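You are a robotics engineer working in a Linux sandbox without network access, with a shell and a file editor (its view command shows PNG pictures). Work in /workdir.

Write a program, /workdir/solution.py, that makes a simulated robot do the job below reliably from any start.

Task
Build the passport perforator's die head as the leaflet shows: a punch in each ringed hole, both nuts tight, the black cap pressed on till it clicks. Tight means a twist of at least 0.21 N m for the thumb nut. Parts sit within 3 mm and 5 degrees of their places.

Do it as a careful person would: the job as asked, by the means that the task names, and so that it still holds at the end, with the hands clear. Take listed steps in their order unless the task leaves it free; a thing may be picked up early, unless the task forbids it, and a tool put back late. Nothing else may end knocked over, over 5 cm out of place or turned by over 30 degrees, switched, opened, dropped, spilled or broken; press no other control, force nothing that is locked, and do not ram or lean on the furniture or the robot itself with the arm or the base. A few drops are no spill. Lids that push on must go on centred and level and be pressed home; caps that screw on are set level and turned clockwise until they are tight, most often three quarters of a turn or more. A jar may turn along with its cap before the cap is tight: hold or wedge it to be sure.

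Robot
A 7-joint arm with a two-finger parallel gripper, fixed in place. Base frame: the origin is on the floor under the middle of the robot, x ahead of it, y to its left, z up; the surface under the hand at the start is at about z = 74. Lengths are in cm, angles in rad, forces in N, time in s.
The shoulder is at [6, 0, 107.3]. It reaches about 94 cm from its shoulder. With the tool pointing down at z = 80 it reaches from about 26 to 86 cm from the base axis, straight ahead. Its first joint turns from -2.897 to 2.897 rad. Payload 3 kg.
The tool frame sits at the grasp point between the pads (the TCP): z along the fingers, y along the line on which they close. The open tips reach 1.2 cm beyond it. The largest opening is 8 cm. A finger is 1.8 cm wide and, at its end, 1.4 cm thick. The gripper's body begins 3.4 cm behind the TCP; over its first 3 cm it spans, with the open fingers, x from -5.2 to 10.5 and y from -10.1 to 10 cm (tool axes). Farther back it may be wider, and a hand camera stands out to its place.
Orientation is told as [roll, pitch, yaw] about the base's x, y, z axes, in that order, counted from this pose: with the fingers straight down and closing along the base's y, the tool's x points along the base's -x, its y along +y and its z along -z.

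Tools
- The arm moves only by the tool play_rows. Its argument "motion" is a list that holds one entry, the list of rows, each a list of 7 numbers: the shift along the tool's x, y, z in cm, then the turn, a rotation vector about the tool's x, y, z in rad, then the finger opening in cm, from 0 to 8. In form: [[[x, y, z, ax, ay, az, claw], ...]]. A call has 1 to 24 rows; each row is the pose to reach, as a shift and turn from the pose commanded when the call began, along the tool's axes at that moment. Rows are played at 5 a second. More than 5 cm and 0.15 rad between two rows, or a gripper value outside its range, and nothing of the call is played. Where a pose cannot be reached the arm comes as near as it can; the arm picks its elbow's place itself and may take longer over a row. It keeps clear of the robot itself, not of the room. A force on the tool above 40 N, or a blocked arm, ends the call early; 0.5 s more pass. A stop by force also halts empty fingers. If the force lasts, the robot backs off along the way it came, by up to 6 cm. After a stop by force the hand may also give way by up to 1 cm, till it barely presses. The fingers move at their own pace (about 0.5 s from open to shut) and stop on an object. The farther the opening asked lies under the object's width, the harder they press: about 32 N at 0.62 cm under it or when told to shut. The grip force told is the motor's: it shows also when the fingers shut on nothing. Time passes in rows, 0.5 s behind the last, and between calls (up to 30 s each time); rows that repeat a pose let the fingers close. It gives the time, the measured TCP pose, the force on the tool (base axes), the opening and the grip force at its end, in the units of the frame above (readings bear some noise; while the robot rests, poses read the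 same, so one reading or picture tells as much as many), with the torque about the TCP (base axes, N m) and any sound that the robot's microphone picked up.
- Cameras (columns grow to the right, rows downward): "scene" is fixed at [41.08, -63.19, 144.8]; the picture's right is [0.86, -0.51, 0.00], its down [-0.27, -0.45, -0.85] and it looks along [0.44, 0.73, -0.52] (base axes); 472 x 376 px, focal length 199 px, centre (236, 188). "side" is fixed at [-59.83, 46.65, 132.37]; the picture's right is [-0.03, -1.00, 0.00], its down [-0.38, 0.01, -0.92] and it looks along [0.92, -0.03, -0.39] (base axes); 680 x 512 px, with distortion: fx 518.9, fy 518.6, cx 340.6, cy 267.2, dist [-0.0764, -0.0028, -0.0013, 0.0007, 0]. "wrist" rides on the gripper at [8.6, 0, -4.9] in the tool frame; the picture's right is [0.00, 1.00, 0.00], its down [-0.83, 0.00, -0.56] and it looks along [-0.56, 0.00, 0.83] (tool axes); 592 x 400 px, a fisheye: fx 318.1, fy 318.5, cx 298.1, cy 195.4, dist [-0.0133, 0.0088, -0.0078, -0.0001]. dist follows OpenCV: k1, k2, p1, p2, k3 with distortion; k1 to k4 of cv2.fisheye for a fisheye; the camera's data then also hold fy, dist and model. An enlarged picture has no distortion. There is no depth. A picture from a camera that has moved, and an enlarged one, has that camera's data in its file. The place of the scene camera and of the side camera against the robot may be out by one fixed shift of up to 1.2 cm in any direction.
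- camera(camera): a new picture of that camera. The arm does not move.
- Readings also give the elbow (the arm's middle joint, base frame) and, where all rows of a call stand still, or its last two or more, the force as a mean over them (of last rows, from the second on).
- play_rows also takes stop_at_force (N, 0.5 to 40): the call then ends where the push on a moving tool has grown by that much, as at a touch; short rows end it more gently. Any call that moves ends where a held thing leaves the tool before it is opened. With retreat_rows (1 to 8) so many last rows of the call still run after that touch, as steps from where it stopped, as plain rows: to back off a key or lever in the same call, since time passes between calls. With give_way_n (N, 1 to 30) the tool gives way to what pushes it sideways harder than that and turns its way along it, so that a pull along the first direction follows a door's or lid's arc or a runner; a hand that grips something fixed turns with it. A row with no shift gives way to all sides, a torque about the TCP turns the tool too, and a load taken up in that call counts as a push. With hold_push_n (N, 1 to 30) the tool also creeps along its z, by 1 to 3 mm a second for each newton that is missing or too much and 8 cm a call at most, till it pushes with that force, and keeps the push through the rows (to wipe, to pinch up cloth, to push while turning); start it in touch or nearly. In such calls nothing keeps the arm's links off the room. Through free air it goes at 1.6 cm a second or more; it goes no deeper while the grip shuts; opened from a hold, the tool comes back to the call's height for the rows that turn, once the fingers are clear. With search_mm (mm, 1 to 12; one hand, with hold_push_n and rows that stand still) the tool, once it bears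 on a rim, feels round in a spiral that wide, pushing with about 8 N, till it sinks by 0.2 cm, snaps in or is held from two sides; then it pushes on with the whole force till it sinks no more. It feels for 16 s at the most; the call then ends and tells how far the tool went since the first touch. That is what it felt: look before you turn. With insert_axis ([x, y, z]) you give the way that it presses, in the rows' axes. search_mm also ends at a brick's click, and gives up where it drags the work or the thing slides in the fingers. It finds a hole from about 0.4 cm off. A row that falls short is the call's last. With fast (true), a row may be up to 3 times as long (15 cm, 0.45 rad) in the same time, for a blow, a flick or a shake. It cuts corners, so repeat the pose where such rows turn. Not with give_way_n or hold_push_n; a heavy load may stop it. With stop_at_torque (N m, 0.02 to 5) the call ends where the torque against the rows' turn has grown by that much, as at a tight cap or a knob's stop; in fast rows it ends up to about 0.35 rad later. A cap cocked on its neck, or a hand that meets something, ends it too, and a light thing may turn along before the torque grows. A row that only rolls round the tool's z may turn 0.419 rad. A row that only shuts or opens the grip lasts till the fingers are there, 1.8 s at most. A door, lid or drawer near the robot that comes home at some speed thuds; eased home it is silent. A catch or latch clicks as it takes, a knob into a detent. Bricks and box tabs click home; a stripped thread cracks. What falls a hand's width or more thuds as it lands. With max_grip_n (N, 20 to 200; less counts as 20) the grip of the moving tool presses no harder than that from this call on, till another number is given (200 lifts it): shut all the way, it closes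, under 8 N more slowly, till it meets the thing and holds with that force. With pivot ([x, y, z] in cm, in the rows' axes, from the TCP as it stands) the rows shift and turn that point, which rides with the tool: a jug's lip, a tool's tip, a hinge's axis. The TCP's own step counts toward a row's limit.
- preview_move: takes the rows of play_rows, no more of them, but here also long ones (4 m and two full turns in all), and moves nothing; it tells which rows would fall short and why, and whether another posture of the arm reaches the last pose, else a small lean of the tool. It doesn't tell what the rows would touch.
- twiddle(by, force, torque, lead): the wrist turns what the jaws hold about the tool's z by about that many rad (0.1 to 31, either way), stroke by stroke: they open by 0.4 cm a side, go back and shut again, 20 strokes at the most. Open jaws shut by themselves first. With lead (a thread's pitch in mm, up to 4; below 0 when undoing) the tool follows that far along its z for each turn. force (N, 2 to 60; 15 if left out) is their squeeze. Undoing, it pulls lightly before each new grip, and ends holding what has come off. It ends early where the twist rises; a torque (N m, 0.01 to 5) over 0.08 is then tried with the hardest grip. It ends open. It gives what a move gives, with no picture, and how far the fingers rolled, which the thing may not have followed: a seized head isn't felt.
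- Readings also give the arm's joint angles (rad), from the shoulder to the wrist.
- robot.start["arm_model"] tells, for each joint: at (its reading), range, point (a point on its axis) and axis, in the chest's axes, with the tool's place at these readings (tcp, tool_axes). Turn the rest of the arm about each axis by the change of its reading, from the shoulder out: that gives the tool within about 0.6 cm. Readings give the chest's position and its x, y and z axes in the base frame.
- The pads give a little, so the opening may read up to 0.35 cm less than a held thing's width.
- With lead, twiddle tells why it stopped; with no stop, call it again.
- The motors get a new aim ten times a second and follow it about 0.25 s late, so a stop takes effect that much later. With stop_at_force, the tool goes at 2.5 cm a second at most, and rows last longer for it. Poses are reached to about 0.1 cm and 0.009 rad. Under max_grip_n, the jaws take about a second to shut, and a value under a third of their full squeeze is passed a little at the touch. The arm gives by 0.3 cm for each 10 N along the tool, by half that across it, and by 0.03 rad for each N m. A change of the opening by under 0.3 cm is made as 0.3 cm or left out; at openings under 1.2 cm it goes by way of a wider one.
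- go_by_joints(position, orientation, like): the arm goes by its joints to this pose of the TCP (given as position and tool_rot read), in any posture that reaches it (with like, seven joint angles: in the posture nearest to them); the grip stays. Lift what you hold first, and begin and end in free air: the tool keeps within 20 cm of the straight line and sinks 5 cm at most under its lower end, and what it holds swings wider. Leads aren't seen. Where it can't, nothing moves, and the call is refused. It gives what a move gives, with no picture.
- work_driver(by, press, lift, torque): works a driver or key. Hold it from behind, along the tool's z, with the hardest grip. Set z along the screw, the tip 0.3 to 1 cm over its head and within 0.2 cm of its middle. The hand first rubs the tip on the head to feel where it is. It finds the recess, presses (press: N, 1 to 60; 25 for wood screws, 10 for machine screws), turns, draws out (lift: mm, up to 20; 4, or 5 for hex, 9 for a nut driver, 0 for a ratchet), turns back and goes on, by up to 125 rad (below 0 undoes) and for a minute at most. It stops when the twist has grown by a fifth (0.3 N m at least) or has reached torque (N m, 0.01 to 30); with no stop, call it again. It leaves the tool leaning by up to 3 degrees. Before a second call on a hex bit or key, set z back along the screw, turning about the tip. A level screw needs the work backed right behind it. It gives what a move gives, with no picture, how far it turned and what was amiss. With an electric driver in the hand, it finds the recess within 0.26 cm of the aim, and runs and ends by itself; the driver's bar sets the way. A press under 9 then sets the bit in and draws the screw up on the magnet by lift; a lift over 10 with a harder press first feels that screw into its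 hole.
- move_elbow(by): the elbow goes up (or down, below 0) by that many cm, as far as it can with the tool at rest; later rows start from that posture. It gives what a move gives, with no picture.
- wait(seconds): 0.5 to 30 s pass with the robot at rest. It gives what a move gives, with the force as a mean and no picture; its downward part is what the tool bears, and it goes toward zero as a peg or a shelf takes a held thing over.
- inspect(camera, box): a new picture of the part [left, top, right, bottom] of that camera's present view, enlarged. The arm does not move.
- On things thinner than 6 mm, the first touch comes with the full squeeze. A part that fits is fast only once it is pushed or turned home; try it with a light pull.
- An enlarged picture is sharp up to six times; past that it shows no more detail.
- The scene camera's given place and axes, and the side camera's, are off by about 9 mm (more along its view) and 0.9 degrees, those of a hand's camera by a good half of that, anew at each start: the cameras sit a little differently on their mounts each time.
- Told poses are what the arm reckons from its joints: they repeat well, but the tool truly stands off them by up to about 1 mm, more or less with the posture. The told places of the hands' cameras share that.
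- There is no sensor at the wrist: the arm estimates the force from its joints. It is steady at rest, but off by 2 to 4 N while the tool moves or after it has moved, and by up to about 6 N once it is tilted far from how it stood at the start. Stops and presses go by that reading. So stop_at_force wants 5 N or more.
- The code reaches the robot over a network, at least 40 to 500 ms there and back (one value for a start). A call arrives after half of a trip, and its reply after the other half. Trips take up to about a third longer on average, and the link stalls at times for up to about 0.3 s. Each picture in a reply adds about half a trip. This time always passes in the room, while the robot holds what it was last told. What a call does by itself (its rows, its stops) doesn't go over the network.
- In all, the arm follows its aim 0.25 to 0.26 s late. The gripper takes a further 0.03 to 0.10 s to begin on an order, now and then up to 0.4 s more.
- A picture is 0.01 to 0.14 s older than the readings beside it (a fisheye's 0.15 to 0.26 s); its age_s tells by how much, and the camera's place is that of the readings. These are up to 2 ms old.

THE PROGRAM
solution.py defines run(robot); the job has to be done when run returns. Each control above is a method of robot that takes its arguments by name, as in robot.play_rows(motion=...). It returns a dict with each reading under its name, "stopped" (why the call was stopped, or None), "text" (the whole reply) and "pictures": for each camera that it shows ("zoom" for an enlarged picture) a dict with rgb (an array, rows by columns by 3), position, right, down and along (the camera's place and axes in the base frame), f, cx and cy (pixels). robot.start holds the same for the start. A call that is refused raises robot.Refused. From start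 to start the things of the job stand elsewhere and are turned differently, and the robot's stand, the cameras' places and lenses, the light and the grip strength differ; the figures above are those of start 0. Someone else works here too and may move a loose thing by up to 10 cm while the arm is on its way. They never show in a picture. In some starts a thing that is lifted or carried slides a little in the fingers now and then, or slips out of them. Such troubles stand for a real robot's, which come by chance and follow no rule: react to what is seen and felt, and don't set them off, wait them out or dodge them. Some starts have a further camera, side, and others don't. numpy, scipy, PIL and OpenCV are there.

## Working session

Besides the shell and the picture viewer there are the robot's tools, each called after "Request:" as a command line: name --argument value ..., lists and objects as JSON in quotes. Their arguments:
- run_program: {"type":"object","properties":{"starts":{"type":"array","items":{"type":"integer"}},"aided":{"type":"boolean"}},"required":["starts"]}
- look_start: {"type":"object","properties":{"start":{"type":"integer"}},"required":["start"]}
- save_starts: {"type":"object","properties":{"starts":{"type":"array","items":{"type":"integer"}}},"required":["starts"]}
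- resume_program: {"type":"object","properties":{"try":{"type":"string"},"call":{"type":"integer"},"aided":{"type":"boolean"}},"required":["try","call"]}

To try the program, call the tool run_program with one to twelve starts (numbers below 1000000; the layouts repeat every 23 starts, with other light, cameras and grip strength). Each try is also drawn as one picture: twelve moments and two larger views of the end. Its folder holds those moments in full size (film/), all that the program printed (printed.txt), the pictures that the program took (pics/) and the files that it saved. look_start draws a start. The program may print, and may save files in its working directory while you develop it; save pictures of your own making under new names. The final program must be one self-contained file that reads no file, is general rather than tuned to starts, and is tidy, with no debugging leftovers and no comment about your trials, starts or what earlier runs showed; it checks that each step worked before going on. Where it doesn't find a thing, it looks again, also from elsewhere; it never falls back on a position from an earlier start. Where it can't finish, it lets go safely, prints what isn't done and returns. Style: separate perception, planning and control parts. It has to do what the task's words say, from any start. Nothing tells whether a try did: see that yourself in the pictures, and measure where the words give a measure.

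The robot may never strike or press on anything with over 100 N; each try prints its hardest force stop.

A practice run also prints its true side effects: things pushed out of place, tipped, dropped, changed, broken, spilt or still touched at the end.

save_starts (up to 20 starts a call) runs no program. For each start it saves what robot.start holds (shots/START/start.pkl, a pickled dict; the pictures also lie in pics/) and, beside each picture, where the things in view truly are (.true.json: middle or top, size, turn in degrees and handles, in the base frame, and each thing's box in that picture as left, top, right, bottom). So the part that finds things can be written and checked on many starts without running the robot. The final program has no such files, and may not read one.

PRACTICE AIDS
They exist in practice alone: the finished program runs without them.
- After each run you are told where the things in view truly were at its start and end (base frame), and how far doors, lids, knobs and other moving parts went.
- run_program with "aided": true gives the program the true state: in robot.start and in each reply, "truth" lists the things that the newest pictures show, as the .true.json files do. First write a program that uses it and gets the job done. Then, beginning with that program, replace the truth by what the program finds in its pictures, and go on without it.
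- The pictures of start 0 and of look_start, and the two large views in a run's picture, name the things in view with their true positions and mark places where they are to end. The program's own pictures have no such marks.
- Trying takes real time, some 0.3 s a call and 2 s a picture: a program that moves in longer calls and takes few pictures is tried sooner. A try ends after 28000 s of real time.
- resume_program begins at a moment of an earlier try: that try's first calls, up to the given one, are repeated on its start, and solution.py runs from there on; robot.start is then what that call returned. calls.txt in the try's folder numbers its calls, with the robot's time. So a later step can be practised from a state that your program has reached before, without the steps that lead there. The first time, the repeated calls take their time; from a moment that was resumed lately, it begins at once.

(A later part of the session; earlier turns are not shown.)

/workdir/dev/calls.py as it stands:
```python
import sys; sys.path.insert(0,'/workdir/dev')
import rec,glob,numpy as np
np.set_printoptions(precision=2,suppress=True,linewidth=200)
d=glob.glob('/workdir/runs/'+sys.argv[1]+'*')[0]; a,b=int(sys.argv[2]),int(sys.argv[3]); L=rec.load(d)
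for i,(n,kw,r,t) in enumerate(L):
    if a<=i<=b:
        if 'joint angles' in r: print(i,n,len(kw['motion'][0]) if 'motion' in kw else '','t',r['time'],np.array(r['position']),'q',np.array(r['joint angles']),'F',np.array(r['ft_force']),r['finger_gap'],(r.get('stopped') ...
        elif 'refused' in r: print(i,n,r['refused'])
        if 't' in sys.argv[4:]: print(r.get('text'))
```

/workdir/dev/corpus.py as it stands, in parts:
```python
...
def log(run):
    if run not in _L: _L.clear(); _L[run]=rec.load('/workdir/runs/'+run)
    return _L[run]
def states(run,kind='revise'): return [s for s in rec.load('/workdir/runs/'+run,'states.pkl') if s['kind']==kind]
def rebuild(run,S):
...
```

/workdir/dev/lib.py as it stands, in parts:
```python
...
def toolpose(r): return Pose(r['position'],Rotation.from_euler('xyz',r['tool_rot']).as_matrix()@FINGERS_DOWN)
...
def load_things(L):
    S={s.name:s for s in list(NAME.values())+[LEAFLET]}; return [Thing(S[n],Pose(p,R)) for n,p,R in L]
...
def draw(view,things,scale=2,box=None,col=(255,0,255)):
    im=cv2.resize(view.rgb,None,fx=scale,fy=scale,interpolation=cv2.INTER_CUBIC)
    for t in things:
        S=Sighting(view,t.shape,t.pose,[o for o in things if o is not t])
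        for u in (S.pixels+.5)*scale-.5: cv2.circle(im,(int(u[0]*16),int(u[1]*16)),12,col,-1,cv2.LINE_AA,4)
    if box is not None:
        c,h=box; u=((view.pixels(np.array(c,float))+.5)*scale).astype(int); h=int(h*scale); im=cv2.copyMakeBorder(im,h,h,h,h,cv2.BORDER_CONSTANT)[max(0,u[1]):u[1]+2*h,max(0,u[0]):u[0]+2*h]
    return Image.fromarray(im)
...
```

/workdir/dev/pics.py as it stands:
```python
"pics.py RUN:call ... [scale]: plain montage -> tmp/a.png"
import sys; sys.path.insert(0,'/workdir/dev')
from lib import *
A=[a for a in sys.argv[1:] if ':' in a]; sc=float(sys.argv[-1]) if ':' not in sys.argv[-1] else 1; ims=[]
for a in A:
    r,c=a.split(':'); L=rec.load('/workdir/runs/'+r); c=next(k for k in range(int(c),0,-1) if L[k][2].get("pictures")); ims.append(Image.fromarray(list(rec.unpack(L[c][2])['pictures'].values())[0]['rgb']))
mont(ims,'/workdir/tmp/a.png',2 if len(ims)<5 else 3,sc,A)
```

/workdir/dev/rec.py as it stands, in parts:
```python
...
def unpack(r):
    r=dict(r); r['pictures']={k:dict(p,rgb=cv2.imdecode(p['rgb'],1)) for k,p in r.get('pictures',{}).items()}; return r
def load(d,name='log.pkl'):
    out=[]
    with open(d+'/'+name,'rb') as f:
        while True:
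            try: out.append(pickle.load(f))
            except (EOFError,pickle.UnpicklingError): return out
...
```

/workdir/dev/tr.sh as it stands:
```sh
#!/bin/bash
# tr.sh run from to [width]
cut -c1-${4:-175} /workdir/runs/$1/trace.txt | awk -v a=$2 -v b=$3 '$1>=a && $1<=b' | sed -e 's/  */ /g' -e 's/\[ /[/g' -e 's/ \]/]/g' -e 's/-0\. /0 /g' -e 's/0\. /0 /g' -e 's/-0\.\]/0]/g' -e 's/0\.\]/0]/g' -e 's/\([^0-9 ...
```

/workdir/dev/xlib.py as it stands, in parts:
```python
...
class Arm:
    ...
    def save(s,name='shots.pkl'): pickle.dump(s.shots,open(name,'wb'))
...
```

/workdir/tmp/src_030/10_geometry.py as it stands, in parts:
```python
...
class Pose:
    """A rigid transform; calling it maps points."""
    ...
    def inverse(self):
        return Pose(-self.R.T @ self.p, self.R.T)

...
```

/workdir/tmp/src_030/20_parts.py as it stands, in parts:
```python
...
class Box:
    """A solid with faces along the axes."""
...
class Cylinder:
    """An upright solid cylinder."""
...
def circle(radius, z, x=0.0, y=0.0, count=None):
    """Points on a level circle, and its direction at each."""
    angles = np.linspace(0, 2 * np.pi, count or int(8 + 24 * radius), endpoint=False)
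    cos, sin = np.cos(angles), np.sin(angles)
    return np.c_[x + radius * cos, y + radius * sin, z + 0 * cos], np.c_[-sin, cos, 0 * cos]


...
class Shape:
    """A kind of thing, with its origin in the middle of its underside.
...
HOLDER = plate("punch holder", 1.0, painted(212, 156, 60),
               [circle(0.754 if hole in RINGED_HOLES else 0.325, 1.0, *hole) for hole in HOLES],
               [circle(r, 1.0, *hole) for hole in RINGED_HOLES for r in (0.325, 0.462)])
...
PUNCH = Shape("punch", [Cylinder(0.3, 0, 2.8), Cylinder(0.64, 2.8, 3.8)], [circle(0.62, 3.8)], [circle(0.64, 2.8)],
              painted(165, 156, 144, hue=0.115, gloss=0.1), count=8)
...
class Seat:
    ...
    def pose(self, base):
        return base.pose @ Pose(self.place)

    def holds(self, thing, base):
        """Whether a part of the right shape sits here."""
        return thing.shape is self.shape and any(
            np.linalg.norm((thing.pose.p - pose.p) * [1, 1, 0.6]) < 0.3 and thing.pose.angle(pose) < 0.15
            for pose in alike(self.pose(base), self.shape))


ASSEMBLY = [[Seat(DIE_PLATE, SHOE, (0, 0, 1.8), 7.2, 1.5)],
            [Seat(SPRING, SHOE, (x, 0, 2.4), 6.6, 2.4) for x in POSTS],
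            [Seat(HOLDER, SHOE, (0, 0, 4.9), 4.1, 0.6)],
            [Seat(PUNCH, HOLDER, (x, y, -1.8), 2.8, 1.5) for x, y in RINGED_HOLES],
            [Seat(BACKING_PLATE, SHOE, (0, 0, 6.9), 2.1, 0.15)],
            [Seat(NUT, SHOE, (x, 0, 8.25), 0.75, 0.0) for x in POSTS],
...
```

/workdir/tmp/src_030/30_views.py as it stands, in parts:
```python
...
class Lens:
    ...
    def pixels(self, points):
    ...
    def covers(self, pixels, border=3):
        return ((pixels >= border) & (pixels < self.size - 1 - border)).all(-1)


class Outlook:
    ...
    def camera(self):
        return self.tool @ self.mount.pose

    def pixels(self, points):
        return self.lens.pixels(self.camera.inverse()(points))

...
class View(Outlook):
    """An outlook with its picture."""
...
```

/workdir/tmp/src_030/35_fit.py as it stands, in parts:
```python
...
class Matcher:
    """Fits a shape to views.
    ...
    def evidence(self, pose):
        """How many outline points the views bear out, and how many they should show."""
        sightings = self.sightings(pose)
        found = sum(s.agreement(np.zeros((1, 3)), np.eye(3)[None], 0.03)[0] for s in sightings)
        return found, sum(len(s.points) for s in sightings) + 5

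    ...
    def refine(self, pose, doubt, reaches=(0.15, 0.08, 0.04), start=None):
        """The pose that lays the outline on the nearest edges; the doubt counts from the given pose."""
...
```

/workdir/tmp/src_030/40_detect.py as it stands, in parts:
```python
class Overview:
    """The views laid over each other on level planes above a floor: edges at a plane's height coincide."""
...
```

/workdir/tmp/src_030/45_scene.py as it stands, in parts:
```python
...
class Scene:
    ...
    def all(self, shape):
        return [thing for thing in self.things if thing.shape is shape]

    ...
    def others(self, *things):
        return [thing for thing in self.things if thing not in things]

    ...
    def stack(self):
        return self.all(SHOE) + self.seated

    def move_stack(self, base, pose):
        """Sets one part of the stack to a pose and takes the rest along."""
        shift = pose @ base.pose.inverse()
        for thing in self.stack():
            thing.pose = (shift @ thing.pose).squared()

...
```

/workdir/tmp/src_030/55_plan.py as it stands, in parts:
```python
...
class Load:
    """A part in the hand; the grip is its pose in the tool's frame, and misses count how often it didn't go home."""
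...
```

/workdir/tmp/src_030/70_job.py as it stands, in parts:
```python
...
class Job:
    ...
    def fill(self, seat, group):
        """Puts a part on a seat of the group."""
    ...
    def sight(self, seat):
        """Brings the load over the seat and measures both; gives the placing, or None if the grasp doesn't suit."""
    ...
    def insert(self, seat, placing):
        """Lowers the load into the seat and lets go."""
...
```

```bash
cd /workdir; export OMP_NUM_THREADS=1; for s in 34 35; do echo == $s; dev/tr.sh 030_start$s 138 300 120 | grep -E "insert|feel e.*stop|wiggle|confirm punch|= drop" | grep -v "= drop" | grep -v confirm | cut -c1-90; done; python dev/pics.py 030_start34:211 030_start34:227 030_start34:248 030_start34:264 030_start34:281 030_start34:292 0.8
```

```text
== 34
 146 299.4 > insert punch[-4.2 -1.8 -1.8] drop .75 [46.4 54.39 77.13]/[0 0 .37]
 164 323.1 > insert punch[-4.2 1.8 -1.8] drop .75 [44.62 51.26 77.11]/[0 0 -.34]
 185 354.6 > insert punch[-2.1 0 -1.8] drop .90 [43.67 53.88 77.14]/[0 0 -1.04]
 202 380.0 > insert punch[0 -1.8 -1.8] drop .75 [42.74 56.41 77.14]/[0 0 1.24]
 220 408.6 > insert punch[0 1.8 -1.8] drop .90 [40.95 53.32 77.13]/[0 0 .36]
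 239 438.1 > insert punch[2.1 0 -1.8] drop .75 [40.02 55.89 77.14]/[0 0 2.11]
 257 463.1 > insert punch[4.2 -1.8 -1.8] drop .75 [39.04 58.43 77.12]/[0 0 .19]
 273 489.4 > insert punch[4.2 1.8 -1.8] drop .75 [37.4 55.33 77.15]/[0 0 .54]
 289 515.1 > insert backing plate[0 0 6.9] drop .00 [41.84 54.9 80.89]/[0 0 2.63]
== 35
 153 312.9 > insert punch[-4.2 1.8 -1.8] drop .90 [40.14 41.22 77.16]/[0 0 1.73]
 171 344.4 > insert punch[-2.1 0 -1.8] drop .30 [40.7 43.81 77.15]/[0 0 -1.41]
 187 369.2 > insert punch[0 -1.8 -1.8] drop .75 [41.23 46.52 77.13]/[0 0 .16]
 205 396.3 > insert punch[0 1.8 -1.8] drop .75 [38.09 44.78 77.14]/[0 0 .33]
 223 422.7 > insert punch[2.1 0 -1.8] drop .90 [38.66 47.58 77.14]/[0 0 -.54]
 239 452.2 > insert punch[4.2 -1.8 -1.8] drop .90 [39.21 50.31 77.12]/[0 0 .5]
 255 494.1 > insert punch[4.2 1.8 -1.8] drop .75 [36.1 48.51 77.17]/[0 0 .5]
 276 550.9 > insert backing plate[0 0 6.9] drop .00 [39.64 45.69 80.91]/[0 0 2.08]
 292 575.9 > insert thumb nut[-7. 0 8.25] drop .00 [43.04 39.63 82.18]/[0 0 .33]
 298 584.8 feel e [-.02 -.01 .05] stopped in row 7: the force on the tool changed by
```

View /workdir/tmp/a.png

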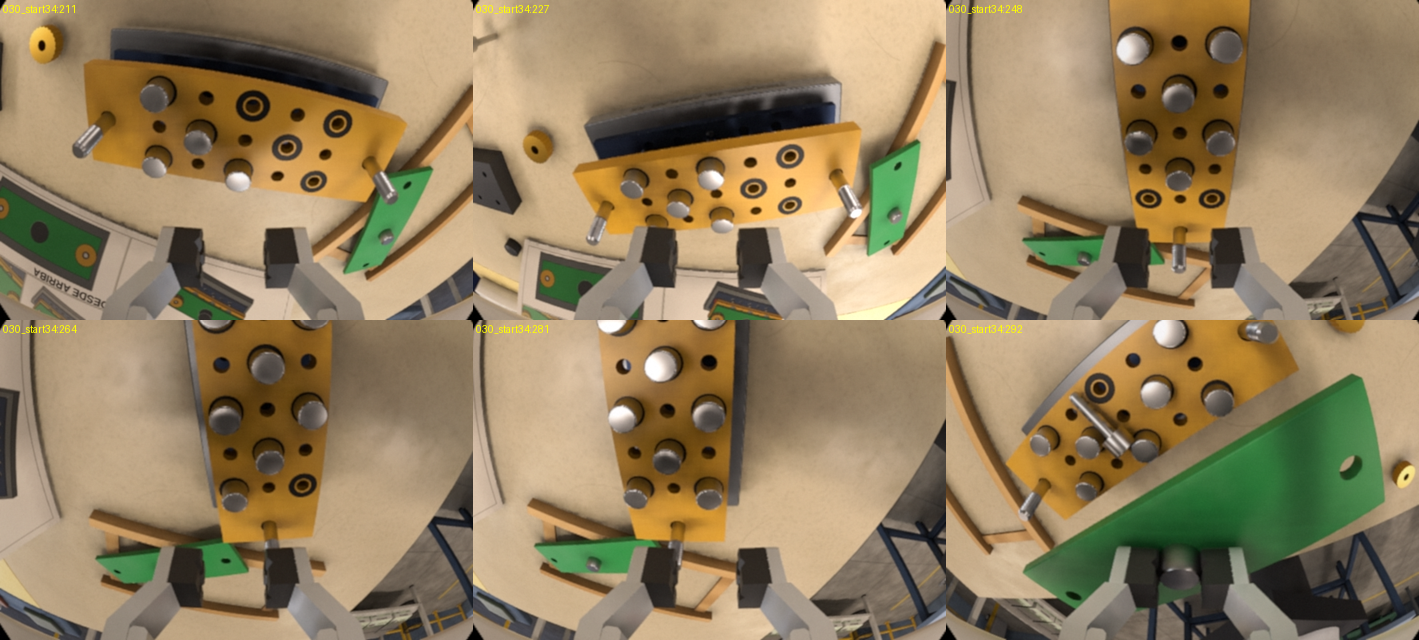

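```bash
cd /workdir; export OMP_NUM_THREADS=1; dev/tr.sh 030_start34 281 290 150 | grep -v -E " (chk|fingers|stack|load) "; python dev/calls.py 030_start34 280 289 | cut -c1-170; python - <<'E'
import sys,glob; sys.path.insert(0,'dev')
import rec
for d in sorted(glob.glob('runs/030_start3[458]'))+['runs/029_start10']:
    L=rec.load(d); print(d,[(i,l[:40]) for i,e in enumerate(L) for l in e[2].get('text','').splitlines() if l.startswith('heard')])
E
python dev/pics.py 030_start35:178 030_start35:196 030_start35:214 030_start35:230 030_start35:246 030_start35:276 0.8
```

```text
 281 499.3 fit punch .52 d [0 -.02 -.09] [0 0 0] err 
 281 499.3 > fill backing plate[0 0 6.9] 
 281 499.3 > pick backing plate@[32.06 72.34 74.96]T.11 .
 282 503.0 went [32. 72.51 82.86]/[2.31 .11 0] e [.08 .01 -.04] q [0 1. -.11 -1.01]
 283 503.0 fit backing plate .79 d [.05 -.08 .12] [-.01 0 0] err 
 283 503.0 > take backing plate@[32.1 72.26 75.08]T.12 w1.6 [31.95 72.43 77.02]/[2.29 .12 0]
 285 508.5 feel e [.05 -.06 -.06] 
 287 510.9 > sight backing plate[0 0 6.9]
 288 515.1 went [39.71 50.85 86.55]/[-2.7 0 .01] e [-.09 -.07 .01] q [.23 1.99 -.17 -2.48]
 289 515.1 = drop .00 [41.84 54.9 80.89]/[0 0 2.63] grip [-.01 -.01 1.91]/[.96 -.01 0]
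 289 515.1 > insert backing plate[0 0 6.9] drop .00 [41.84 54.9 80.89]/[0 0 2.63]
280 play_rows 3 t 499.3 [37.49 55.31 85.64] q [ 1.    0.55  0.05  1.88 -0.03  0.71 -1.56] F [-1.2  0.3  0.6] 2.28 
282 play_rows 12 t 503.0 [32.   72.51 82.86] q [ 1.25  1.07  0.    1.   -0.11  1.13 -1.01] F [-0.6 -0.8  0.2] 2.58 
284 play_rows 2 t 504.8 [31.94 72.48 82.94] q [ 1.25  1.08 -0.01  0.99 -0.11  1.14 -0.99] F [-0.5 -0.2  0.5] 2.58 
285 play_rows 16 t 508.5 [32.   72.37 76.96] q [ 1.25  1.19  0.    0.93 -0.12  1.08 -0.99] F [0.6 0.8 1.6] 2.58 
286 play_rows 1 t 509.5 [31.98 72.39 76.98] q [ 1.24  1.19  0.01  0.93 -0.12  1.09 -0.99] F [0.4 0.  1.2] 1.56 
287 play_rows 4 t 510.9 [31.92 72.46 82.98] q [ 1.26  1.07 -0.03  1.   -0.08  1.13 -1.  ] F [ 0.3  0.5 -3.6] 1.56 
288 play_rows 18 t 515.1 [39.71 50.85 86.55] q [ 0.76  0.48  0.23  1.99 -0.17  0.69 -2.48] F [ 0.   2.6 -3.6] 1.56 
runs/030_start34 [(85, 'heard: thud'), (459, 'heard: snap')]
runs/030_start35 [(113, 'heard: thud'), (442, 'heard: snap')]
runs/030_start38 []
runs/029_start10 []
```

View /workdir/tmp/a.png

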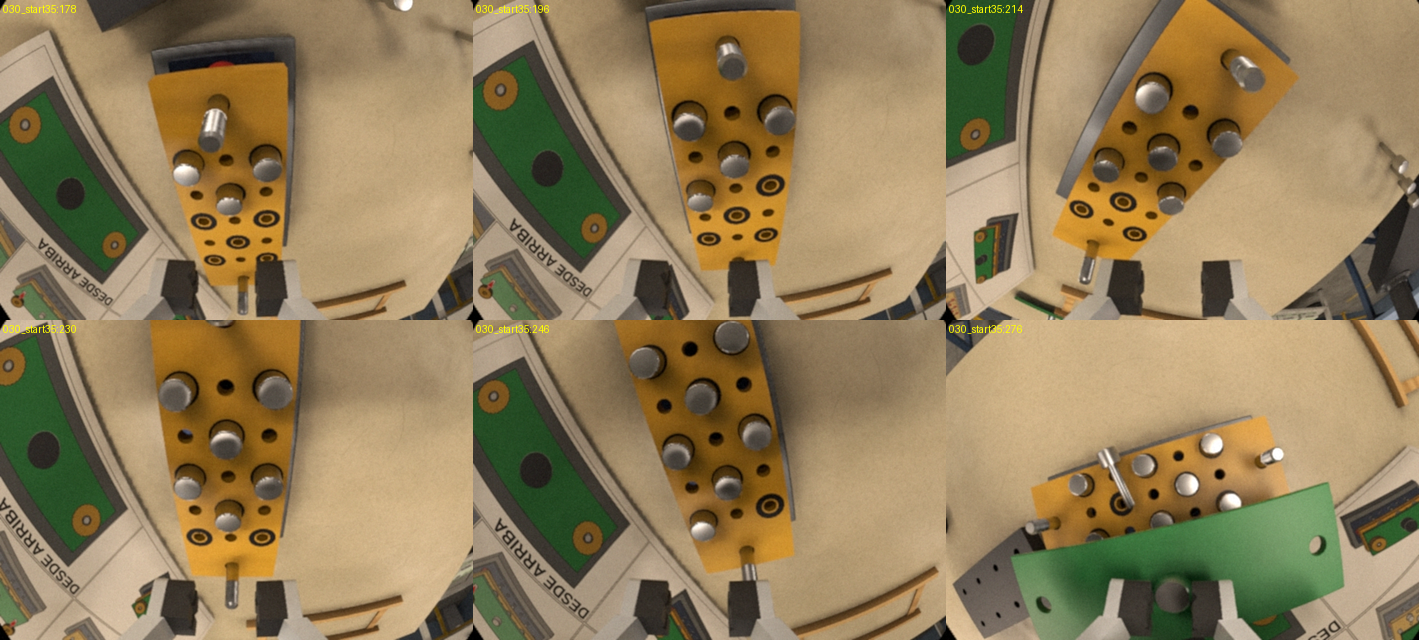

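```bash
cd /workdir; export OMP_NUM_THREADS=1; dev/tr.sh 030_start35 262 277 130 | grep -E "went|swung|take|pick"; dev/tr.sh 030_start38 190 222 170 | grep -E "went|swung|take|pick|MISH|look_r|revised|sight" ; python dev/calls.py 030_start38 197 201 | cut -c1-200; python dev/pics.py 030_start35:262 030_start35:269 030_start34:283 030_start38:205 030_start38:209 030_start38:216 0.8
```

```text
 262 503.8 > pick backing plate@[15.36 84.01 74.69]T.28 .
 265 519.0 swung
 265 519.0 went [15.13 84.28 82.98]/[-1.4 .38 .07] e [-.02 -.03 .05] q [.06 1.01 -.01 -3.43]
 266 519.0 > take backing plate@[15.36 84.06 74.75]T.29 w1.6 [15.15 84.38 76.99]/[-1.42 .38 .07]
 274 549.4 swung
 275 550.9 went [43.69 47.97 86.78]/[.22 .66 .01] e [-.17 -.07 -.12] q [.08 1.44 .3 .47]
 193 348.4 > pick punch@[67.97 9.67 74.] .
 194 353.1 went [67.96 9.71 83.86]/[1.57 0 0] e [-.01 .04 .16] q [-.42 1.91 .37 -1.65]
 195 353.1 > take punch@[67.96 9.53 74.] w1.3 [67.96 9.53 77.7]/[1.57 0 0]
 199 361.6 > sight punch[0 1.8 -1.8]
 200 362.8 MISHAP the punch slipped out of the fingers
 202 364.7 > look_round [68.02 9.53 90.2]
 203 369.2 went [66.44 9.48 93.76]/[-3.13 .45 0] e [-.02 -.03 0] q [-.21 2.29 -.1 -2.89]
 206 375.4 swung
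 206 375.4 went [68.26 6.43 93.62]/[1.65 .2 0] e [-.02 .02 .06] q [0 1.89 -.26 -1.34]
 208 379.4 went [64.05 8.96 93.34]/[.16 .14 0] e [.03 .05 -.04] q [-.12 1.94 .05 -.04]
 210 383.6 went [67.34 11.6 93.68]/[-1.25 .25 0] e [.02 -.01 -.01] q [-.22 1.86 .4 1.13]
 211 383.6 revised: gone | new | missing ['punch']
 211 383.6 > look_round [47.43 35.01 73.95] 12.00
 212 390.7 went [47.56 34.95 87.26]/[-.7 .25 0] e [.02 .03 -.05] q [.04 2.2 .36 1.07]
 214 394.8 went [46.56 34.33 87.24]/[.7 .15 0] e [-.04 .03 -.02] q [.1 2.17 -.04 .03]
 216 398.9 went [47.72 34.57 87.27]/[2.2 .2 0] e [.01 -.05 -.03] q [.23 2.22 -.44 -1.14]
 219 405.5 swung
 219 405.5 went [45.25 33.63 87.01]/[-2.58 .45 0] e [.01 -.01 -.02] q [-.38 2.59 -.26 -2.73]
 220 405.5 revised: gone | new | missing ['punch']
 221 417.1 went [43.89 32.6 104.57]/[1.7 .3 0] e [-.07 .08 .07] q [-.22 2.13 -.26 -.8]
 222 419.1 swung
197 play_rows 16 t 359.0 [67.98  9.55 77.68] q [ 0.5   0.73 -0.35  1.88  0.41  0.6  -1.68] F [-0.3  0.4 -0.1] 2.25 
198 play_rows 1 t 360.1 [67.98  9.55 77.69] q [ 0.5   0.73 -0.35  1.88  0.41  0.6  -1.68] F [-0.4  0.3  0.5] 1.19 
199 play_rows 4 t 361.6 [68.01  9.54 83.73] q [ 0.55  0.61 -0.42  1.9   0.37  0.71 -1.66] F [-0.6  0.6  0.3] 1.19 
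200 play_rows 18 t 362.8 [68.02  9.53 90.2 ] q [ 0.58  0.49 -0.46  1.91  0.29  0.81 -1.61] F [1.  1.4 0. ] 0.0 stopped in row 3: the held thing left the tool; the commanded pose is 
201 play_rows 1 t 363.8 [68.02  9.53 90.22] q [ 0.58  0.49 -0.46  1.9   0.29  0.82 -1.61] F [0.5 1.1 0.3] 1.01 
```

View /workdir/tmp/a.png

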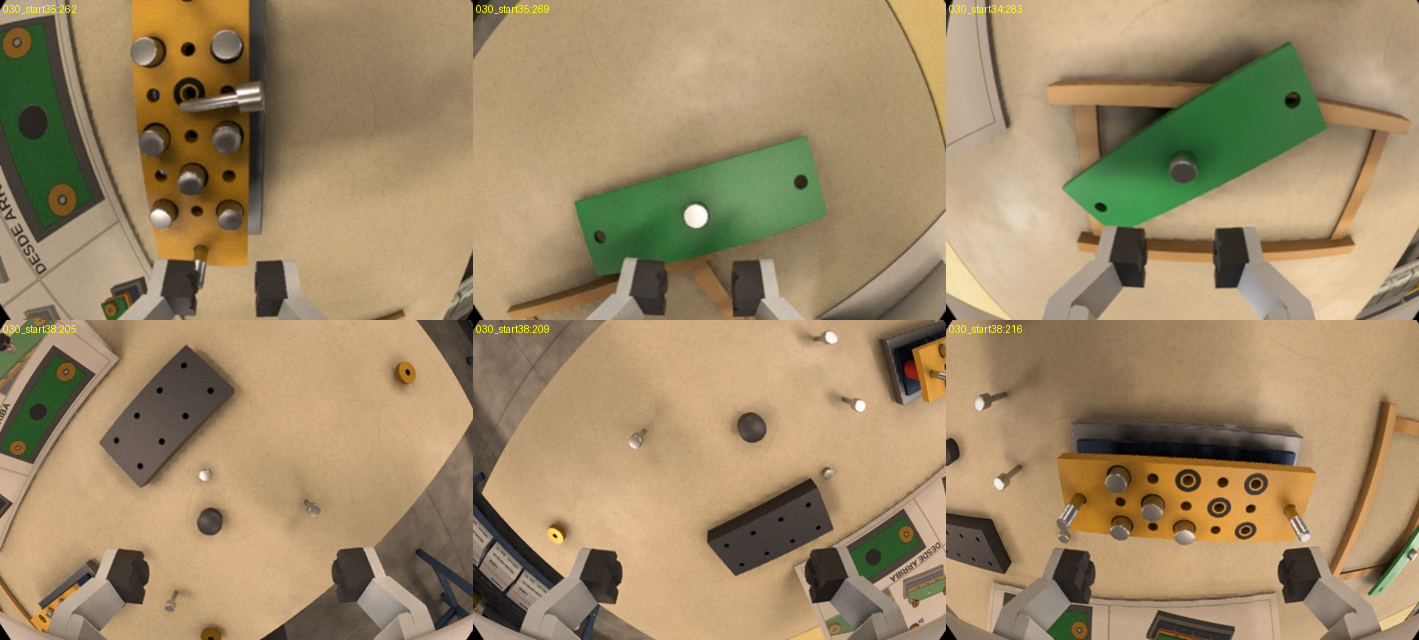

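```bash
cd /workdir; export OMP_NUM_THREADS=1; python - <<'E'
import sys; sys.path.insert(0,'dev')
from corpus import *
run='030_start38'
S=[s for s in states(run) if s['n']==257][0]
print([np.round(t[1],1).tolist() for i,t in enumerate(S['things']) if t[0]=='punch' and i not in S['seated']])
sc,V,T,m=rebuild(run,S)
ov=Overview(V,sc.table.low,sc.table.high)
im=np.clip(ov.colour,0,255).astype(np.uint8); print(im.shape,ov.origin,ov.CELL)
for t in sc.things:
    if t.shape is PUNCH: cv2.circle(im,tuple(((t.pose.p[:2]-ov.origin)/ov.CELL).astype(int).tolist()),12,(255,0,255),1)
cv2.circle(im,tuple(((np.array([68,9.5])-ov.origin)/ov.CELL).astype(int).tolist()),16,(0,0,255),1)
Image.fromarray(im[::-1]).save('tmp/a.png')
E
python dev/calls.py 030_start35 246 262 | cut -c1-130
```

```text
[[57.6, 22.5, 74.0], [64.7, 1.9, 74.0], [52.1, 17.9, 74.0]]
(652, 585, 3) [ -7.904 -30.023] 0.2
247 play_rows 12 t 474.9 [22.16 25.09 83.69] q [ 1.35 -0.08 -0.34  2.88 -0.29  0.58 -0.28] F [1.4 0.1 0.3] 2.26 
249 play_rows 2 t 484.6 [22.3  25.02 83.68] q [ 1.35 -0.08 -0.34  2.88 -0.29  0.58 -0.29] F [ 0.8 -0.2  0. ] 2.26 
250 play_rows 16 t 488.5 [22.3  25.08 77.71] q [ 1.42  0.18 -0.37  2.85 -0.18  0.35 -0.35] F [ 2.8 -0.2  1.5] 2.26 
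251 play_rows 1 t 489.5 [22.29 25.09 77.73] q [ 1.42  0.18 -0.38  2.86 -0.2   0.34 -0.33] F [ 2.7 -1.   1.3] 1.17 
252 play_rows 4 t 491.0 [22.36 25.02 83.65] q [ 1.42 -0.08 -0.41  2.88 -0.31  0.59 -0.27] F [ 2.9 -2.1  1.6] 1.17 
253 play_rows 11 t 494.1 [35.94 48.6  85.2 ] q [ 1.35  0.47 -0.29  2.04 -0.13  0.79 -0.9 ] F [ 2.  -2.2 -0.4] 1.17 
256 play_rows 2 t 496.1 [36.03 48.62 85.3 ] q [ 1.34  0.47 -0.29  2.04 -0.12  0.79 -0.91] F [ 1.9 -1.6 -0.2] 1.17 
257 play_rows 2 t 497.2 [36.01 48.64 84.53] q [ 1.34  0.48 -0.28  2.04 -0.12  0.77 -0.9 ] F [ 3.4 -2.2  0.5] 1.17 
258 play_rows 2 t 498.2 [36.03 48.64 84.33] q [ 1.34  0.49 -0.28  2.04 -0.12  0.77 -0.9 ] F [ 2.2 -2.3  1.2] 1.17 
259 play_rows 13 t 501.5 [36.   48.63 81.7 ] q [ 1.33  0.54 -0.27  2.03 -0.11  0.72 -0.9 ] F [ 1.3 -1.2  0.7] 1.17 
260 play_rows 1 t 502.5 [36.   48.63 81.7 ] q [ 1.33  0.54 -0.27  2.03 -0.11  0.72 -0.9 ] F [ 1.3 -1.2  0.8] 2.29 
261 play_rows 3 t 503.8 [36.07 48.69 85.68] q [ 1.36  0.47 -0.3   2.03 -0.11  0.81 -0.92] F [ 1.3 -2.  -1.2] 2.29 
```

View /workdir/tmp/a.png

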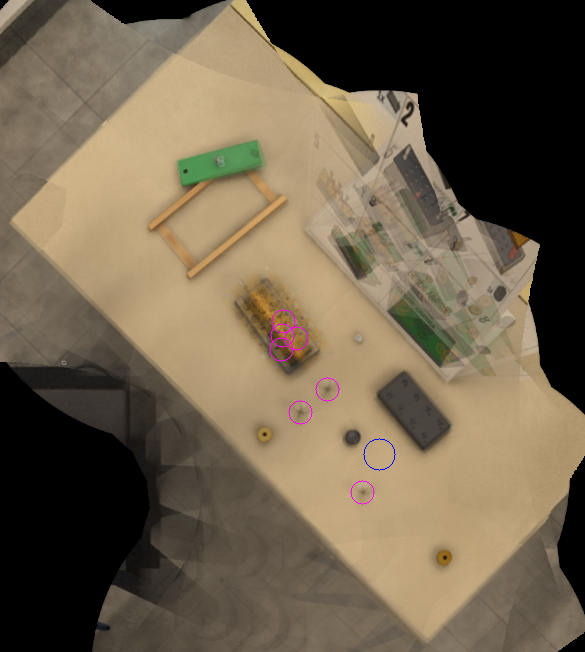

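```bash
cd /workdir; export OMP_NUM_THREADS=1; python - <<'E'
import sys; sys.path.insert(0,'dev')
from corpus import *
run='030_start38'
S=[s for s in states(run) if s['n']==257][0]
sc,V,T,m=rebuild(run,S); c=np.array([63.7,32.8,75.])
V=sorted([v for v in V if v.lens.covers(v.pixels(c),30)],key=lambda v:np.linalg.norm(v.camera.p-c))[:4]
o=Image.new('RGB',(1184,700))
for i,v in enumerate(V): o.paste(draw(v,[],4,(c,36)),(i*296,0))
L=log('030_start35')
for i,n in enumerate((254,246)): o.paste(Image.fromarray(rec.unpack(L[n][2])['pictures']['wrist']['rgb']),(592*i,300))
o.save('tmp/a.png')
E
```

```text
(no output)
```

View /workdir/tmp/a.png

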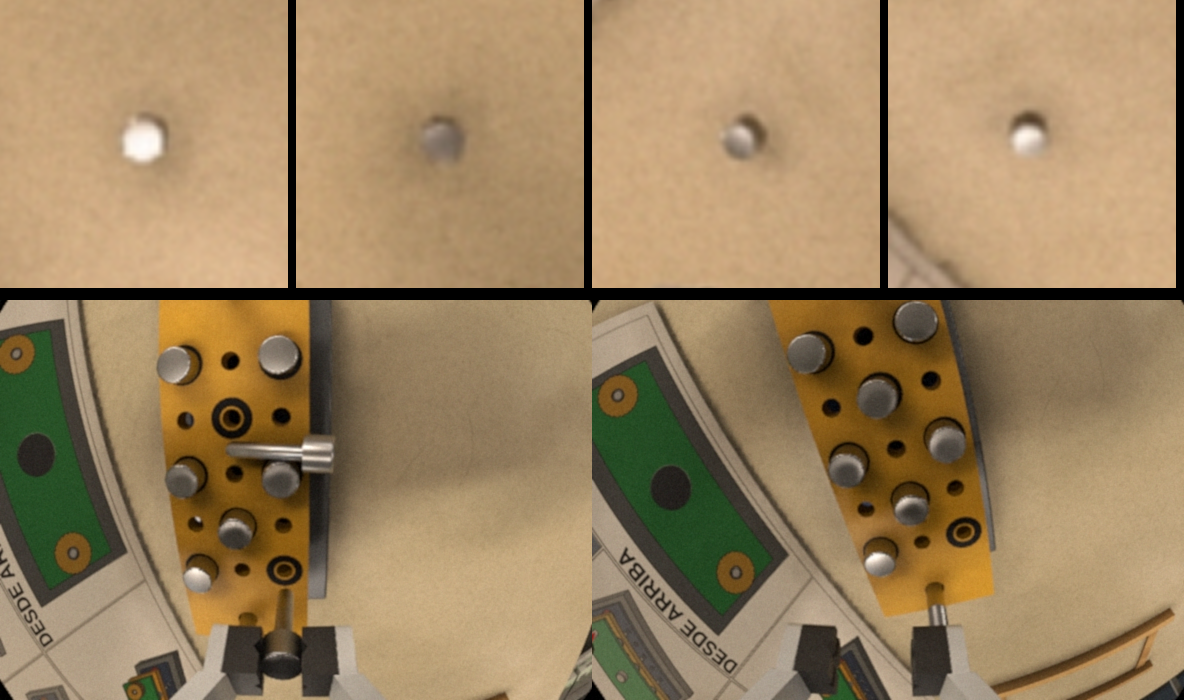

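```bash
cd /workdir; export OMP_NUM_THREADS=1 OPENBLAS_NUM_THREADS=1
cat > tmp/e6.py <<'E'
import sys; sys.path.insert(0,'dev')
from corpus import *
RING=Shape("ring",[Cylinder(0.75,2.3,2.8)],[circle(r,2.8) for r in (0.325,0.462)]); RING.solids=[Box((-.1,.1),(-.1,.1),(2.3,2.7))]
full=[];empty=[]
for run in sys.argv[1:]:
    L=log(run); FF=rec.load('runs/'+run,'fits.pkl'); ST=rec.load('runs/'+run,'states.pkl')
    for f in FF:
        if f['caller']!='track_stack': continue
        S=[s for s in ST if s['n']<f['n']][-1]; names=[S['things'][i][0] for i in S['seated']]
        if 'punch holder' not in names or 'backing plate' in names or len(f['views'])>2: continue
        sc,_,_,m=rebuild(run,{**S,'views':[]}); sc.move_stack(sc.stack()[0],Pose(*f['pose'])); V=[]
        lf=[g for g in FF if g['n']==f['n'] and g['caller']=='track_load']
        if not lf: continue
        g=max(lf,key=lambda g:g['rating'])
        for c in f['views']:
            last=[r for _,kw,r,t in L[:c] if 'position' in r][-1]; tool=toolpose(last); th=load_things([(g['shape'],*g['pose'])])[0]
            V.append(View(list(rec.unpack(L[c][2])['pictures'].values())[0],tool,last['finger_gap'],m,Load(th,tool.inverse()@th.pose,1)))
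        H=sc.all(HOLDER)[0]; row=[]
        for seat in ASSEMBLY[3]:
            p=[t for t in sc.seated if seat.holds(t,H)]; pose=seat.pose(H); M=Matcher(RING,V,sc.others(*p))
            pz=M.refine(pose,(.05,.05,0,0,0,0),(.1,.05)); a,b=M.evidence(pz); a2,b2=Matcher(PUNCH,V,sc.others(*p)).evidence(Matcher(PUNCH,V,sc.others(*p)).refine(pose,(.05,.05,0,0,0,0),(.1,.05)))
            (full if p else empty).append((a/b,b,a2/b2,run,f['n'],g['shape']))
for name,A in (('full',full),('empty',empty)):
    B=[x for x in A if x[1]>20]; r=np.array([x[0] for x in B]); h=np.array([x[2] for x in B])
    print(name,len(A),'seen',len(B),'ring',np.percentile(r,(0,1,5,50,95,99,100)),'head',np.percentile(h,(0,1,5,50,95,99,100)))
    for x in sorted(B,key=lambda x:(x[0]-x[2])*(-1 if name=='full' else 1))[:6]: print('   %.2f n%d head %.2f'%x[:3],*x[3:])
print('plate views: unseen',[(x[3][-2:]) for x in full if x[5]=='backing plate' and x[1]<=20])
E
python tmp/e6.py $(ls runs | grep 030_); for s in 30 31 32 33 34 35 36 37 39; do echo $s $(grep -A8 "insert backing" runs/030_start$s/trace.txt | grep -E "feel e" | sed 's/.*feel e//' | cut -c1-24) $(grep -A4 "confirm backing" runs/030_start$s/trace.txt | grep "fit backing" | sed 's/.*fit backing plate//'); done
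```

```text
full 345 seen 296 ring [-0.141 -0.096 -0.067  0.048  0.185  0.335  0.823] head [0.057 0.174 0.369 0.615 0.727 0.739 0.756]
   0.82 n39 head 0.32 030_start34 289 backing plate
   0.81 n39 head 0.34 030_start35 255 punch
   0.45 n39 head 0.12 030_start35 276 backing plate
   0.19 n47 head 0.19 030_start34 220 punch
   0.04 n37 head 0.06 030_start34 164 punch
   0.04 n27 head 0.12 030_start37 195 punch
empty 367 seen 326 ring [0.192 0.266 0.454 0.741 0.823 0.841 0.854] head [-0.075 -0.062 -0.017  0.128  0.293  0.376  0.567]
   0.45 n37 head 0.57 030_start35 171 punch
   0.19 n37 head 0.20 030_start38 117 punch
   0.48 n25 head 0.48 030_start37 121 punch
   0.45 n45 head 0.38 030_start33 130 punch
   0.19 n39 head 0.11 030_start31 125 punch
   0.19 n39 head 0.10 030_start37 143 punch
plate views: unseen ['30', '30', '30', '31', '31', '31', '32', '32', '32', '35', '36', '36', '36', '37', '37', '37']
30 [ 0.03 -0. 0.04] 0.72 d [0.01 0.01 0.01] [ 0. 0.01 -0. ] err
31 [-0.04 0.01 0.01] 0.78 d [-0. -0. 0.02] [-0. 0.01 0. ] err
32 [ 0.04 -0.01 0.05] 0.77 d [ 0. -0. 0.02] [ 0.01 -0.01 0. ] err
33 [ 0.03 -0.02 -0.05] 0.65 d [ 0. -0.02 -0.01] [-0.01 -0. 0.01] err
34 [0.07 0.02 0.17] 0.66 d [0.01 0.02 0.2 ] [0.01 0.03 0. ] err
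35 [ 0.07 -0. 0.09] 0.53 d [ 0.01 -0.03 0.1 ] [-0. 0.02 -0. ] err
36 [-0.07 -0.02 0. ] 0.75 d [-0.01 -0.01 0.02] [-0. 0. 0.] err
37 [-0.01 -0.03 0.07] 0.78 d [-0. -0. 0.01] [ 0. 0.01 -0. ] err
39 [-0. 0.02 0.06] 0.72 d [-0.02 -0. -0.01] [-0.01 0. 0. ] err
```

```bash
cd /workdir; sed -n '/^class Overview/,$p' src/40_detect.py; for f in runs/0{18,19,20,21,22,23,24}_start*/trace.txt; do grep -A4 "confirm backing" $f | grep "fit backing" | sed -e 's/.*fit backing plate//' -e 's/err.*//' -e 's/  */ /g' | tr '\n' ';'; done
```

```text
class Overview:
    """The views laid over each other on level planes above a floor: edges at a plane's height coincide."""

    CELL = 0.2
    HEIGHTS = (0.7, 1.6, 2.45, 3.7)

    def __init__(self, views, low, high, hiding=(), floor=TABLE):
        self.origin, self.floor = np.array(low, float), floor
        self.size = tuple(int(n) for n in (np.array(high) - low) / self.CELL)
        self.edges = np.zeros((len(self.HEIGHTS), *self.size[::-1], 3), np.float32)
        self.colour = np.zeros((*self.size[::-1], 4), np.float32)
        for view in views:
            self.add(view, hiding)
        self.coverage = self.colour[..., 3]
        self.colour = self.colour[..., :3] / (self.coverage[..., None] + 1e-3) * views[0].mount.balance
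        self.edges = self.edges[..., :2] / (self.edges[..., 2:] + 0.6)

    def add(self, view, hiding):
        foot, above = view.camera.p[:2], view.camera.p[2] - self.floor
        half = 300
        cell = 1.15 * above / half
        offsets = np.stack(np.meshgrid(*[np.arange(-half, half + 1, 10) * cell] * 2), -1)
        coarse = view.pixels(np.dstack([foot + offsets, np.full(offsets.shape[:2], self.floor)]))
        grid = np.stack(np.meshgrid(*[np.arange(2 * half + 1, dtype=np.float32) / 10] * 2), -1)
        pixels = sample(coarse.astype(np.float32), grid)
        plan = sample(view.rgb, pixels, cv2.INTER_CUBIC)
        weight = cv2.erode(sample(view.uncovered(hiding), pixels, cv2.INTER_NEAREST), np.ones((9, 9), np.uint8))
        weight = weight * ramp(np.hypot(*(grid * 10 - half).T), half, 0.6 * half).astype(np.float32)
        edges = cv2.GaussianBlur(np.dstack([edge_field(plan) * weight[..., None], weight]), (0, 0), 0.7)

        def laid(image, height):
            zoom = cell * (1 - height / above) / self.CELL
            shift = (foot - self.origin) / self.CELL - zoom * half
            return cv2.warpAffine(image, np.c_[zoom * np.eye(2), shift], self.size)

        for plane, height in zip(self.edges, self.HEIGHTS):
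            plane += laid(edges, height)
        self.colour += laid(np.dstack([plan * weight[..., None], weight]), 1.2)

    def response(self, planes, curves, pose, coarseness):
        """At each cell, how well the curves' edges show, turned as in the pose and set there."""
        points, ways = joined(curves)
        points, ways = pose(points), unit((ways @ pose.R.T)[:, :2])
        levels = abs(points[:, 2:] - self.HEIGHTS).argmin(1)
        half = int(abs(points[:, :2]).max() / (self.CELL * coarseness)) + 2
        kernels = np.zeros((len(planes), 2, 2 * half + 1, 2 * half + 1), np.float32)
        cells = points[:, :2] / (self.CELL * coarseness) + half
        for corner in itertools.product((0, 1), repeat=2):
            near = np.floor(cells).astype(int) + corner
            share = (1 - abs(cells - near)).prod(1) / len(points)
            np.add.at(kernels, (levels, 0, *near.T[::-1]), share * (ways[:, 1] ** 2 - ways[:, 0] ** 2))
            np.add.at(kernels, (levels, 1, *near.T[::-1]), share * -2 * ways[:, 0] * ways[:, 1])
        return coarseness * sum(cv2.filter2D(planes[level][k], -1, kernels[level, k]) for level in set(levels) for k in (0, 1))

    def spread(self, plane, shape, pose, coarseness):
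        """At each cell, a plane's mean under the shape, turned as in the pose and set there."""
        outline = pose(shape.cloud)[:, :2] * 0.85 / (self.CELL * coarseness)
        half = int(abs(outline).max()) + 1
        kernel = np.zeros((2 * half + 1,) * 2, np.float32)
        cv2.fillConvexPoly(kernel, cv2.convexHull(np.rint(outline + half).astype(np.int32)), 1)
        return cv2.filter2D(plane, -1, kernel / kernel.sum())

    def candidates(self, shape, postures, count, taken, table):
        """The likeliest poses of a shape in any of the postures, over the table and away from things already found."""
        coarseness = 1 if shape.radius < 3 else 2
        unexplained = 1 - self.footprints(taken)
        planes = [[shrunk(plane[..., k] * unexplained, coarseness) for k in (0, 1)] for plane in self.edges]
        paint = shape.paint and shape.paint(shrunk(self.colour, coarseness)).astype(np.float32)
        best, choice = -1, 0
        for k, (pose, curves) in enumerate(postures):
            score = self.response(planes, curves, pose, coarseness)
            too_thin = shape is PUNCH and pose.tilt < 0.5
            if shape.paint and not too_thin:
                score *= 0.15 + 0.85 * self.spread(paint, shape, pose, coarseness)
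            choice, best = np.where(score > best, k, choice), np.maximum(score, best)
        rows, columns = np.nonzero((best == maximum_filter(best, 7)) & (best > 0.02))
        places = self.origin + (np.c_[columns, rows] * coarseness + (coarseness - 1) / 2) * self.CELL
        order = [k for k in np.argsort(-best[rows, columns]) if table.inset(places[k]) > -1.5][:count]
        return [postures[choice[rows[k], columns[k]]][0].shifted((*places[k], self.floor)) for k in order]

    def table_colour(self):
        """The colour of the table top, which is the large bright area."""
        colours = self.colour[self.coverage > 0.5]
        brightness = colours.sum(1)
        return np.median(colours[brightness > np.percentile(brightness, 70)], axis=0)

    def footprints(self, things):
        """A mask of the cells where the things rise over the floor."""
        mask = np.zeros(self.size[::-1], np.float32)
        for points in (thing.pose(solid.surface(0.6)) for thing in things for solid in thing.shape.solids):
            if points[:, 2].max() > self.floor + 0.3:
                cv2.fillConvexPoly(mask, cv2.convexHull(np.rint((points[:, :2] - self.origin) / self.CELL).astype(np.int32)), 1)
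        return cv2.dilate(mask, np.ones((3, 3), np.uint8))


def shrunk(image, factor):
    return image if factor == 1 else cv2.resize(image, None, fx=1 / factor, fy=1 / factor, interpolation=cv2.INTER_AREA)


 0.57 d [ 0.01 -0. -0.02] [-0. 0.01 0. ] ; 0.71 d [-0.01 0.01 0.02] [-0.01 0. -0. ] ; 0.66 d [ 0.02 -0. -0.02] [-0. -0. 0.] ; 0.71 d [-0.01 -0.02 0.03] [-0. 0.01 0. ] ; 0.71 d [ 0.02 0.03 -0.01] [-0. 0. -0.] ; 0.74 d [ 0.01 -0.01 -0. ] [-0.01 0. 0. ] ; 0.73 d [-0. -0.03 0.11] [0.02 0.01 0. ] ; 0.60 d [ 0.02 -0.02 -0.02] [-0.01 -0.01 -0. ] ; 0.70 d [ 0.03 -0.03 -0.02] [-0. -0. -0.] ; 0.62 d [-0.04 -0.03 0.04] [-0. 0. -0.] ; 0.70 d [ 0.01 -0.01 0.01] [ 0. -0.01 0. ] ; 0.74 d [ 0.01 0.01 -0. ] [-0.01 0.01 -0. ] ; 0.76 d [0. 0. 0.02] [ 0.01 -0.01 -0. ] ; 0.75 d [ 0.01 0. -0.01] [-0. 0. 0.] ; 0.69 d [-0. -0.01 0.01] [-0. 0. -0.] ; 0.71 d [-0.02 -0.03 0.11] [-0.02 -0.01 0. ] ;grep: runs/019_start*/trace.txt: No such file or directory
grep: runs/022_start*/trace.txt: No such file or directory
```

```bash
cd /workdir; for f in runs/02[0134]_start*/trace.txt; do grep -A4 "confirm backing" $f | grep "fit backing" | grep "0.11\]" | sed -e "s#^#$f #" -e 's/  */ /g'; done; python - <<'E'
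import sys,glob; sys.path.insert(0,'dev')
import rec
for d in sorted(glob.glob('runs/02[0134]_start*')):
    L=rec.load(d); T=[e[2]['truth'] for e in L if e[2].get('truth')]
    if not T: continue
    b=[x['centre'][2] for t in T for x in t if x['name']=='backing plate']; n=[x['centre'][2] for x in T[-1] if x['name']=='thumb nut']; p=sorted({x['centre'][2] for t in T[-3:] for x in t if x['name']=='die punch'})
    if b and b[-1]>81: print(d[5:],b[-1],n,p,end=' | ')
E
```

```text
runs/021_start18/trace.txt 283 546.0 fit backing plate 0.73 d [-0. -0.03 0.11] [0.02 0.01 0. ] err [ 0.02 0.02 -0.11]
runs/024_start8/trace.txt 261 520.3 fit backing plate 0.71 d [-0.02 -0.03 0.11] [-0.02 -0.01 0. ] err [ 0.01 0.02 -0.06]
020_start16 81.7 [74.7, 74.7] [79.0] | 020_start17 81.7 [74.7, 74.7] [79.0] | 020_start2 81.7 [74.7, 74.7] [79.0] | 020_start5 81.7 [74.7, 74.7] [79.0] | 021_start13 81.7 [82.2, 82.2] [79.0] | 021_start17 81.7 [82.3, 82.2] [79.0] | 021_start18 81.7 [82.2, 82.2] [79.0] | 021_start19 81.7 [82.2, 82.2] [79.0] | 021_start2 81.7 [82.2, 82.2] [79.0] | 021_start20 81.7 [82.2, 82.2] [79.0] | 021_start4 81.7 [82.2, 82.2] [] | 021_start5 81.7 [82.2, 82.2] [79.0] | 023_start9 81.7 [74.7, 74.7] [79.0] | 024_start15 81.7 [74.7, 74.7] [79.0] | 024_start22 82.3 [82.1, 83.5] [79.0] | 024_start8 81.7 [82.2, 82.2] [79.0] | 
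```

```bash
cd /workdir; for f in runs/02[14]_start*/trace.txt runs/030*/trace.txt; do g=$(grep -E "gauge|> tighten" $f | sed -n '/tighten/,$p' | grep gauge | awk '{printf "%s ",$4}'); [ -n "$g" ] && echo "$(basename $(dirname $f)) $g"; done
```

```text
021_start13 0.12 0.09 0.07 0.11 0.12 0.10 
021_start17 0.12 0.01 0.02 0.13 0.14 0.10 
021_start18 0.12 0.01 -0.01 0.13 0.15 0.10 
021_start19 0.01 0.03 0.01 0.11 0.13 0.10 
021_start2 0.09 0.11 0.08 0.15 0.16 0.14 
021_start20 0.14 -0.02 0.02 0.11 0.13 0.11 
021_start4 0.12 0.09 0.07 0.09 0.10 0.09 
021_start5 0.17 0.13 0.11 0.13 0.15 0.14 
024_start22 0.08 0.07 0.04 
024_start8 0.15 0.14 0.12 0.12 0.13 0.11 
030_start30 0.13 0.01 0.01 0.12 0.14 0.11 
030_start31 0.14 -0.01 -0.02 0.12 0.13 0.10 
030_start32 0.14 0.16 0.12 0.17 0.18 0.16 
030_start33 0.11 0.08 0.03 0.11 0.12 0.09 
030_start34 0.12 0.08 0.07 0.14 0.21 0.18 
030_start35 0.12 0.14 0.12 0.13 0.17 0.16 
030_start36 0.16 0.14 0.12 0.15 0.16 0.13 
030_start37 0.12 0.01 -0.00 0.10 0.11 0.07 
030_start39 0.11 0.12 0.09 0.11 0.07 0.10 
```

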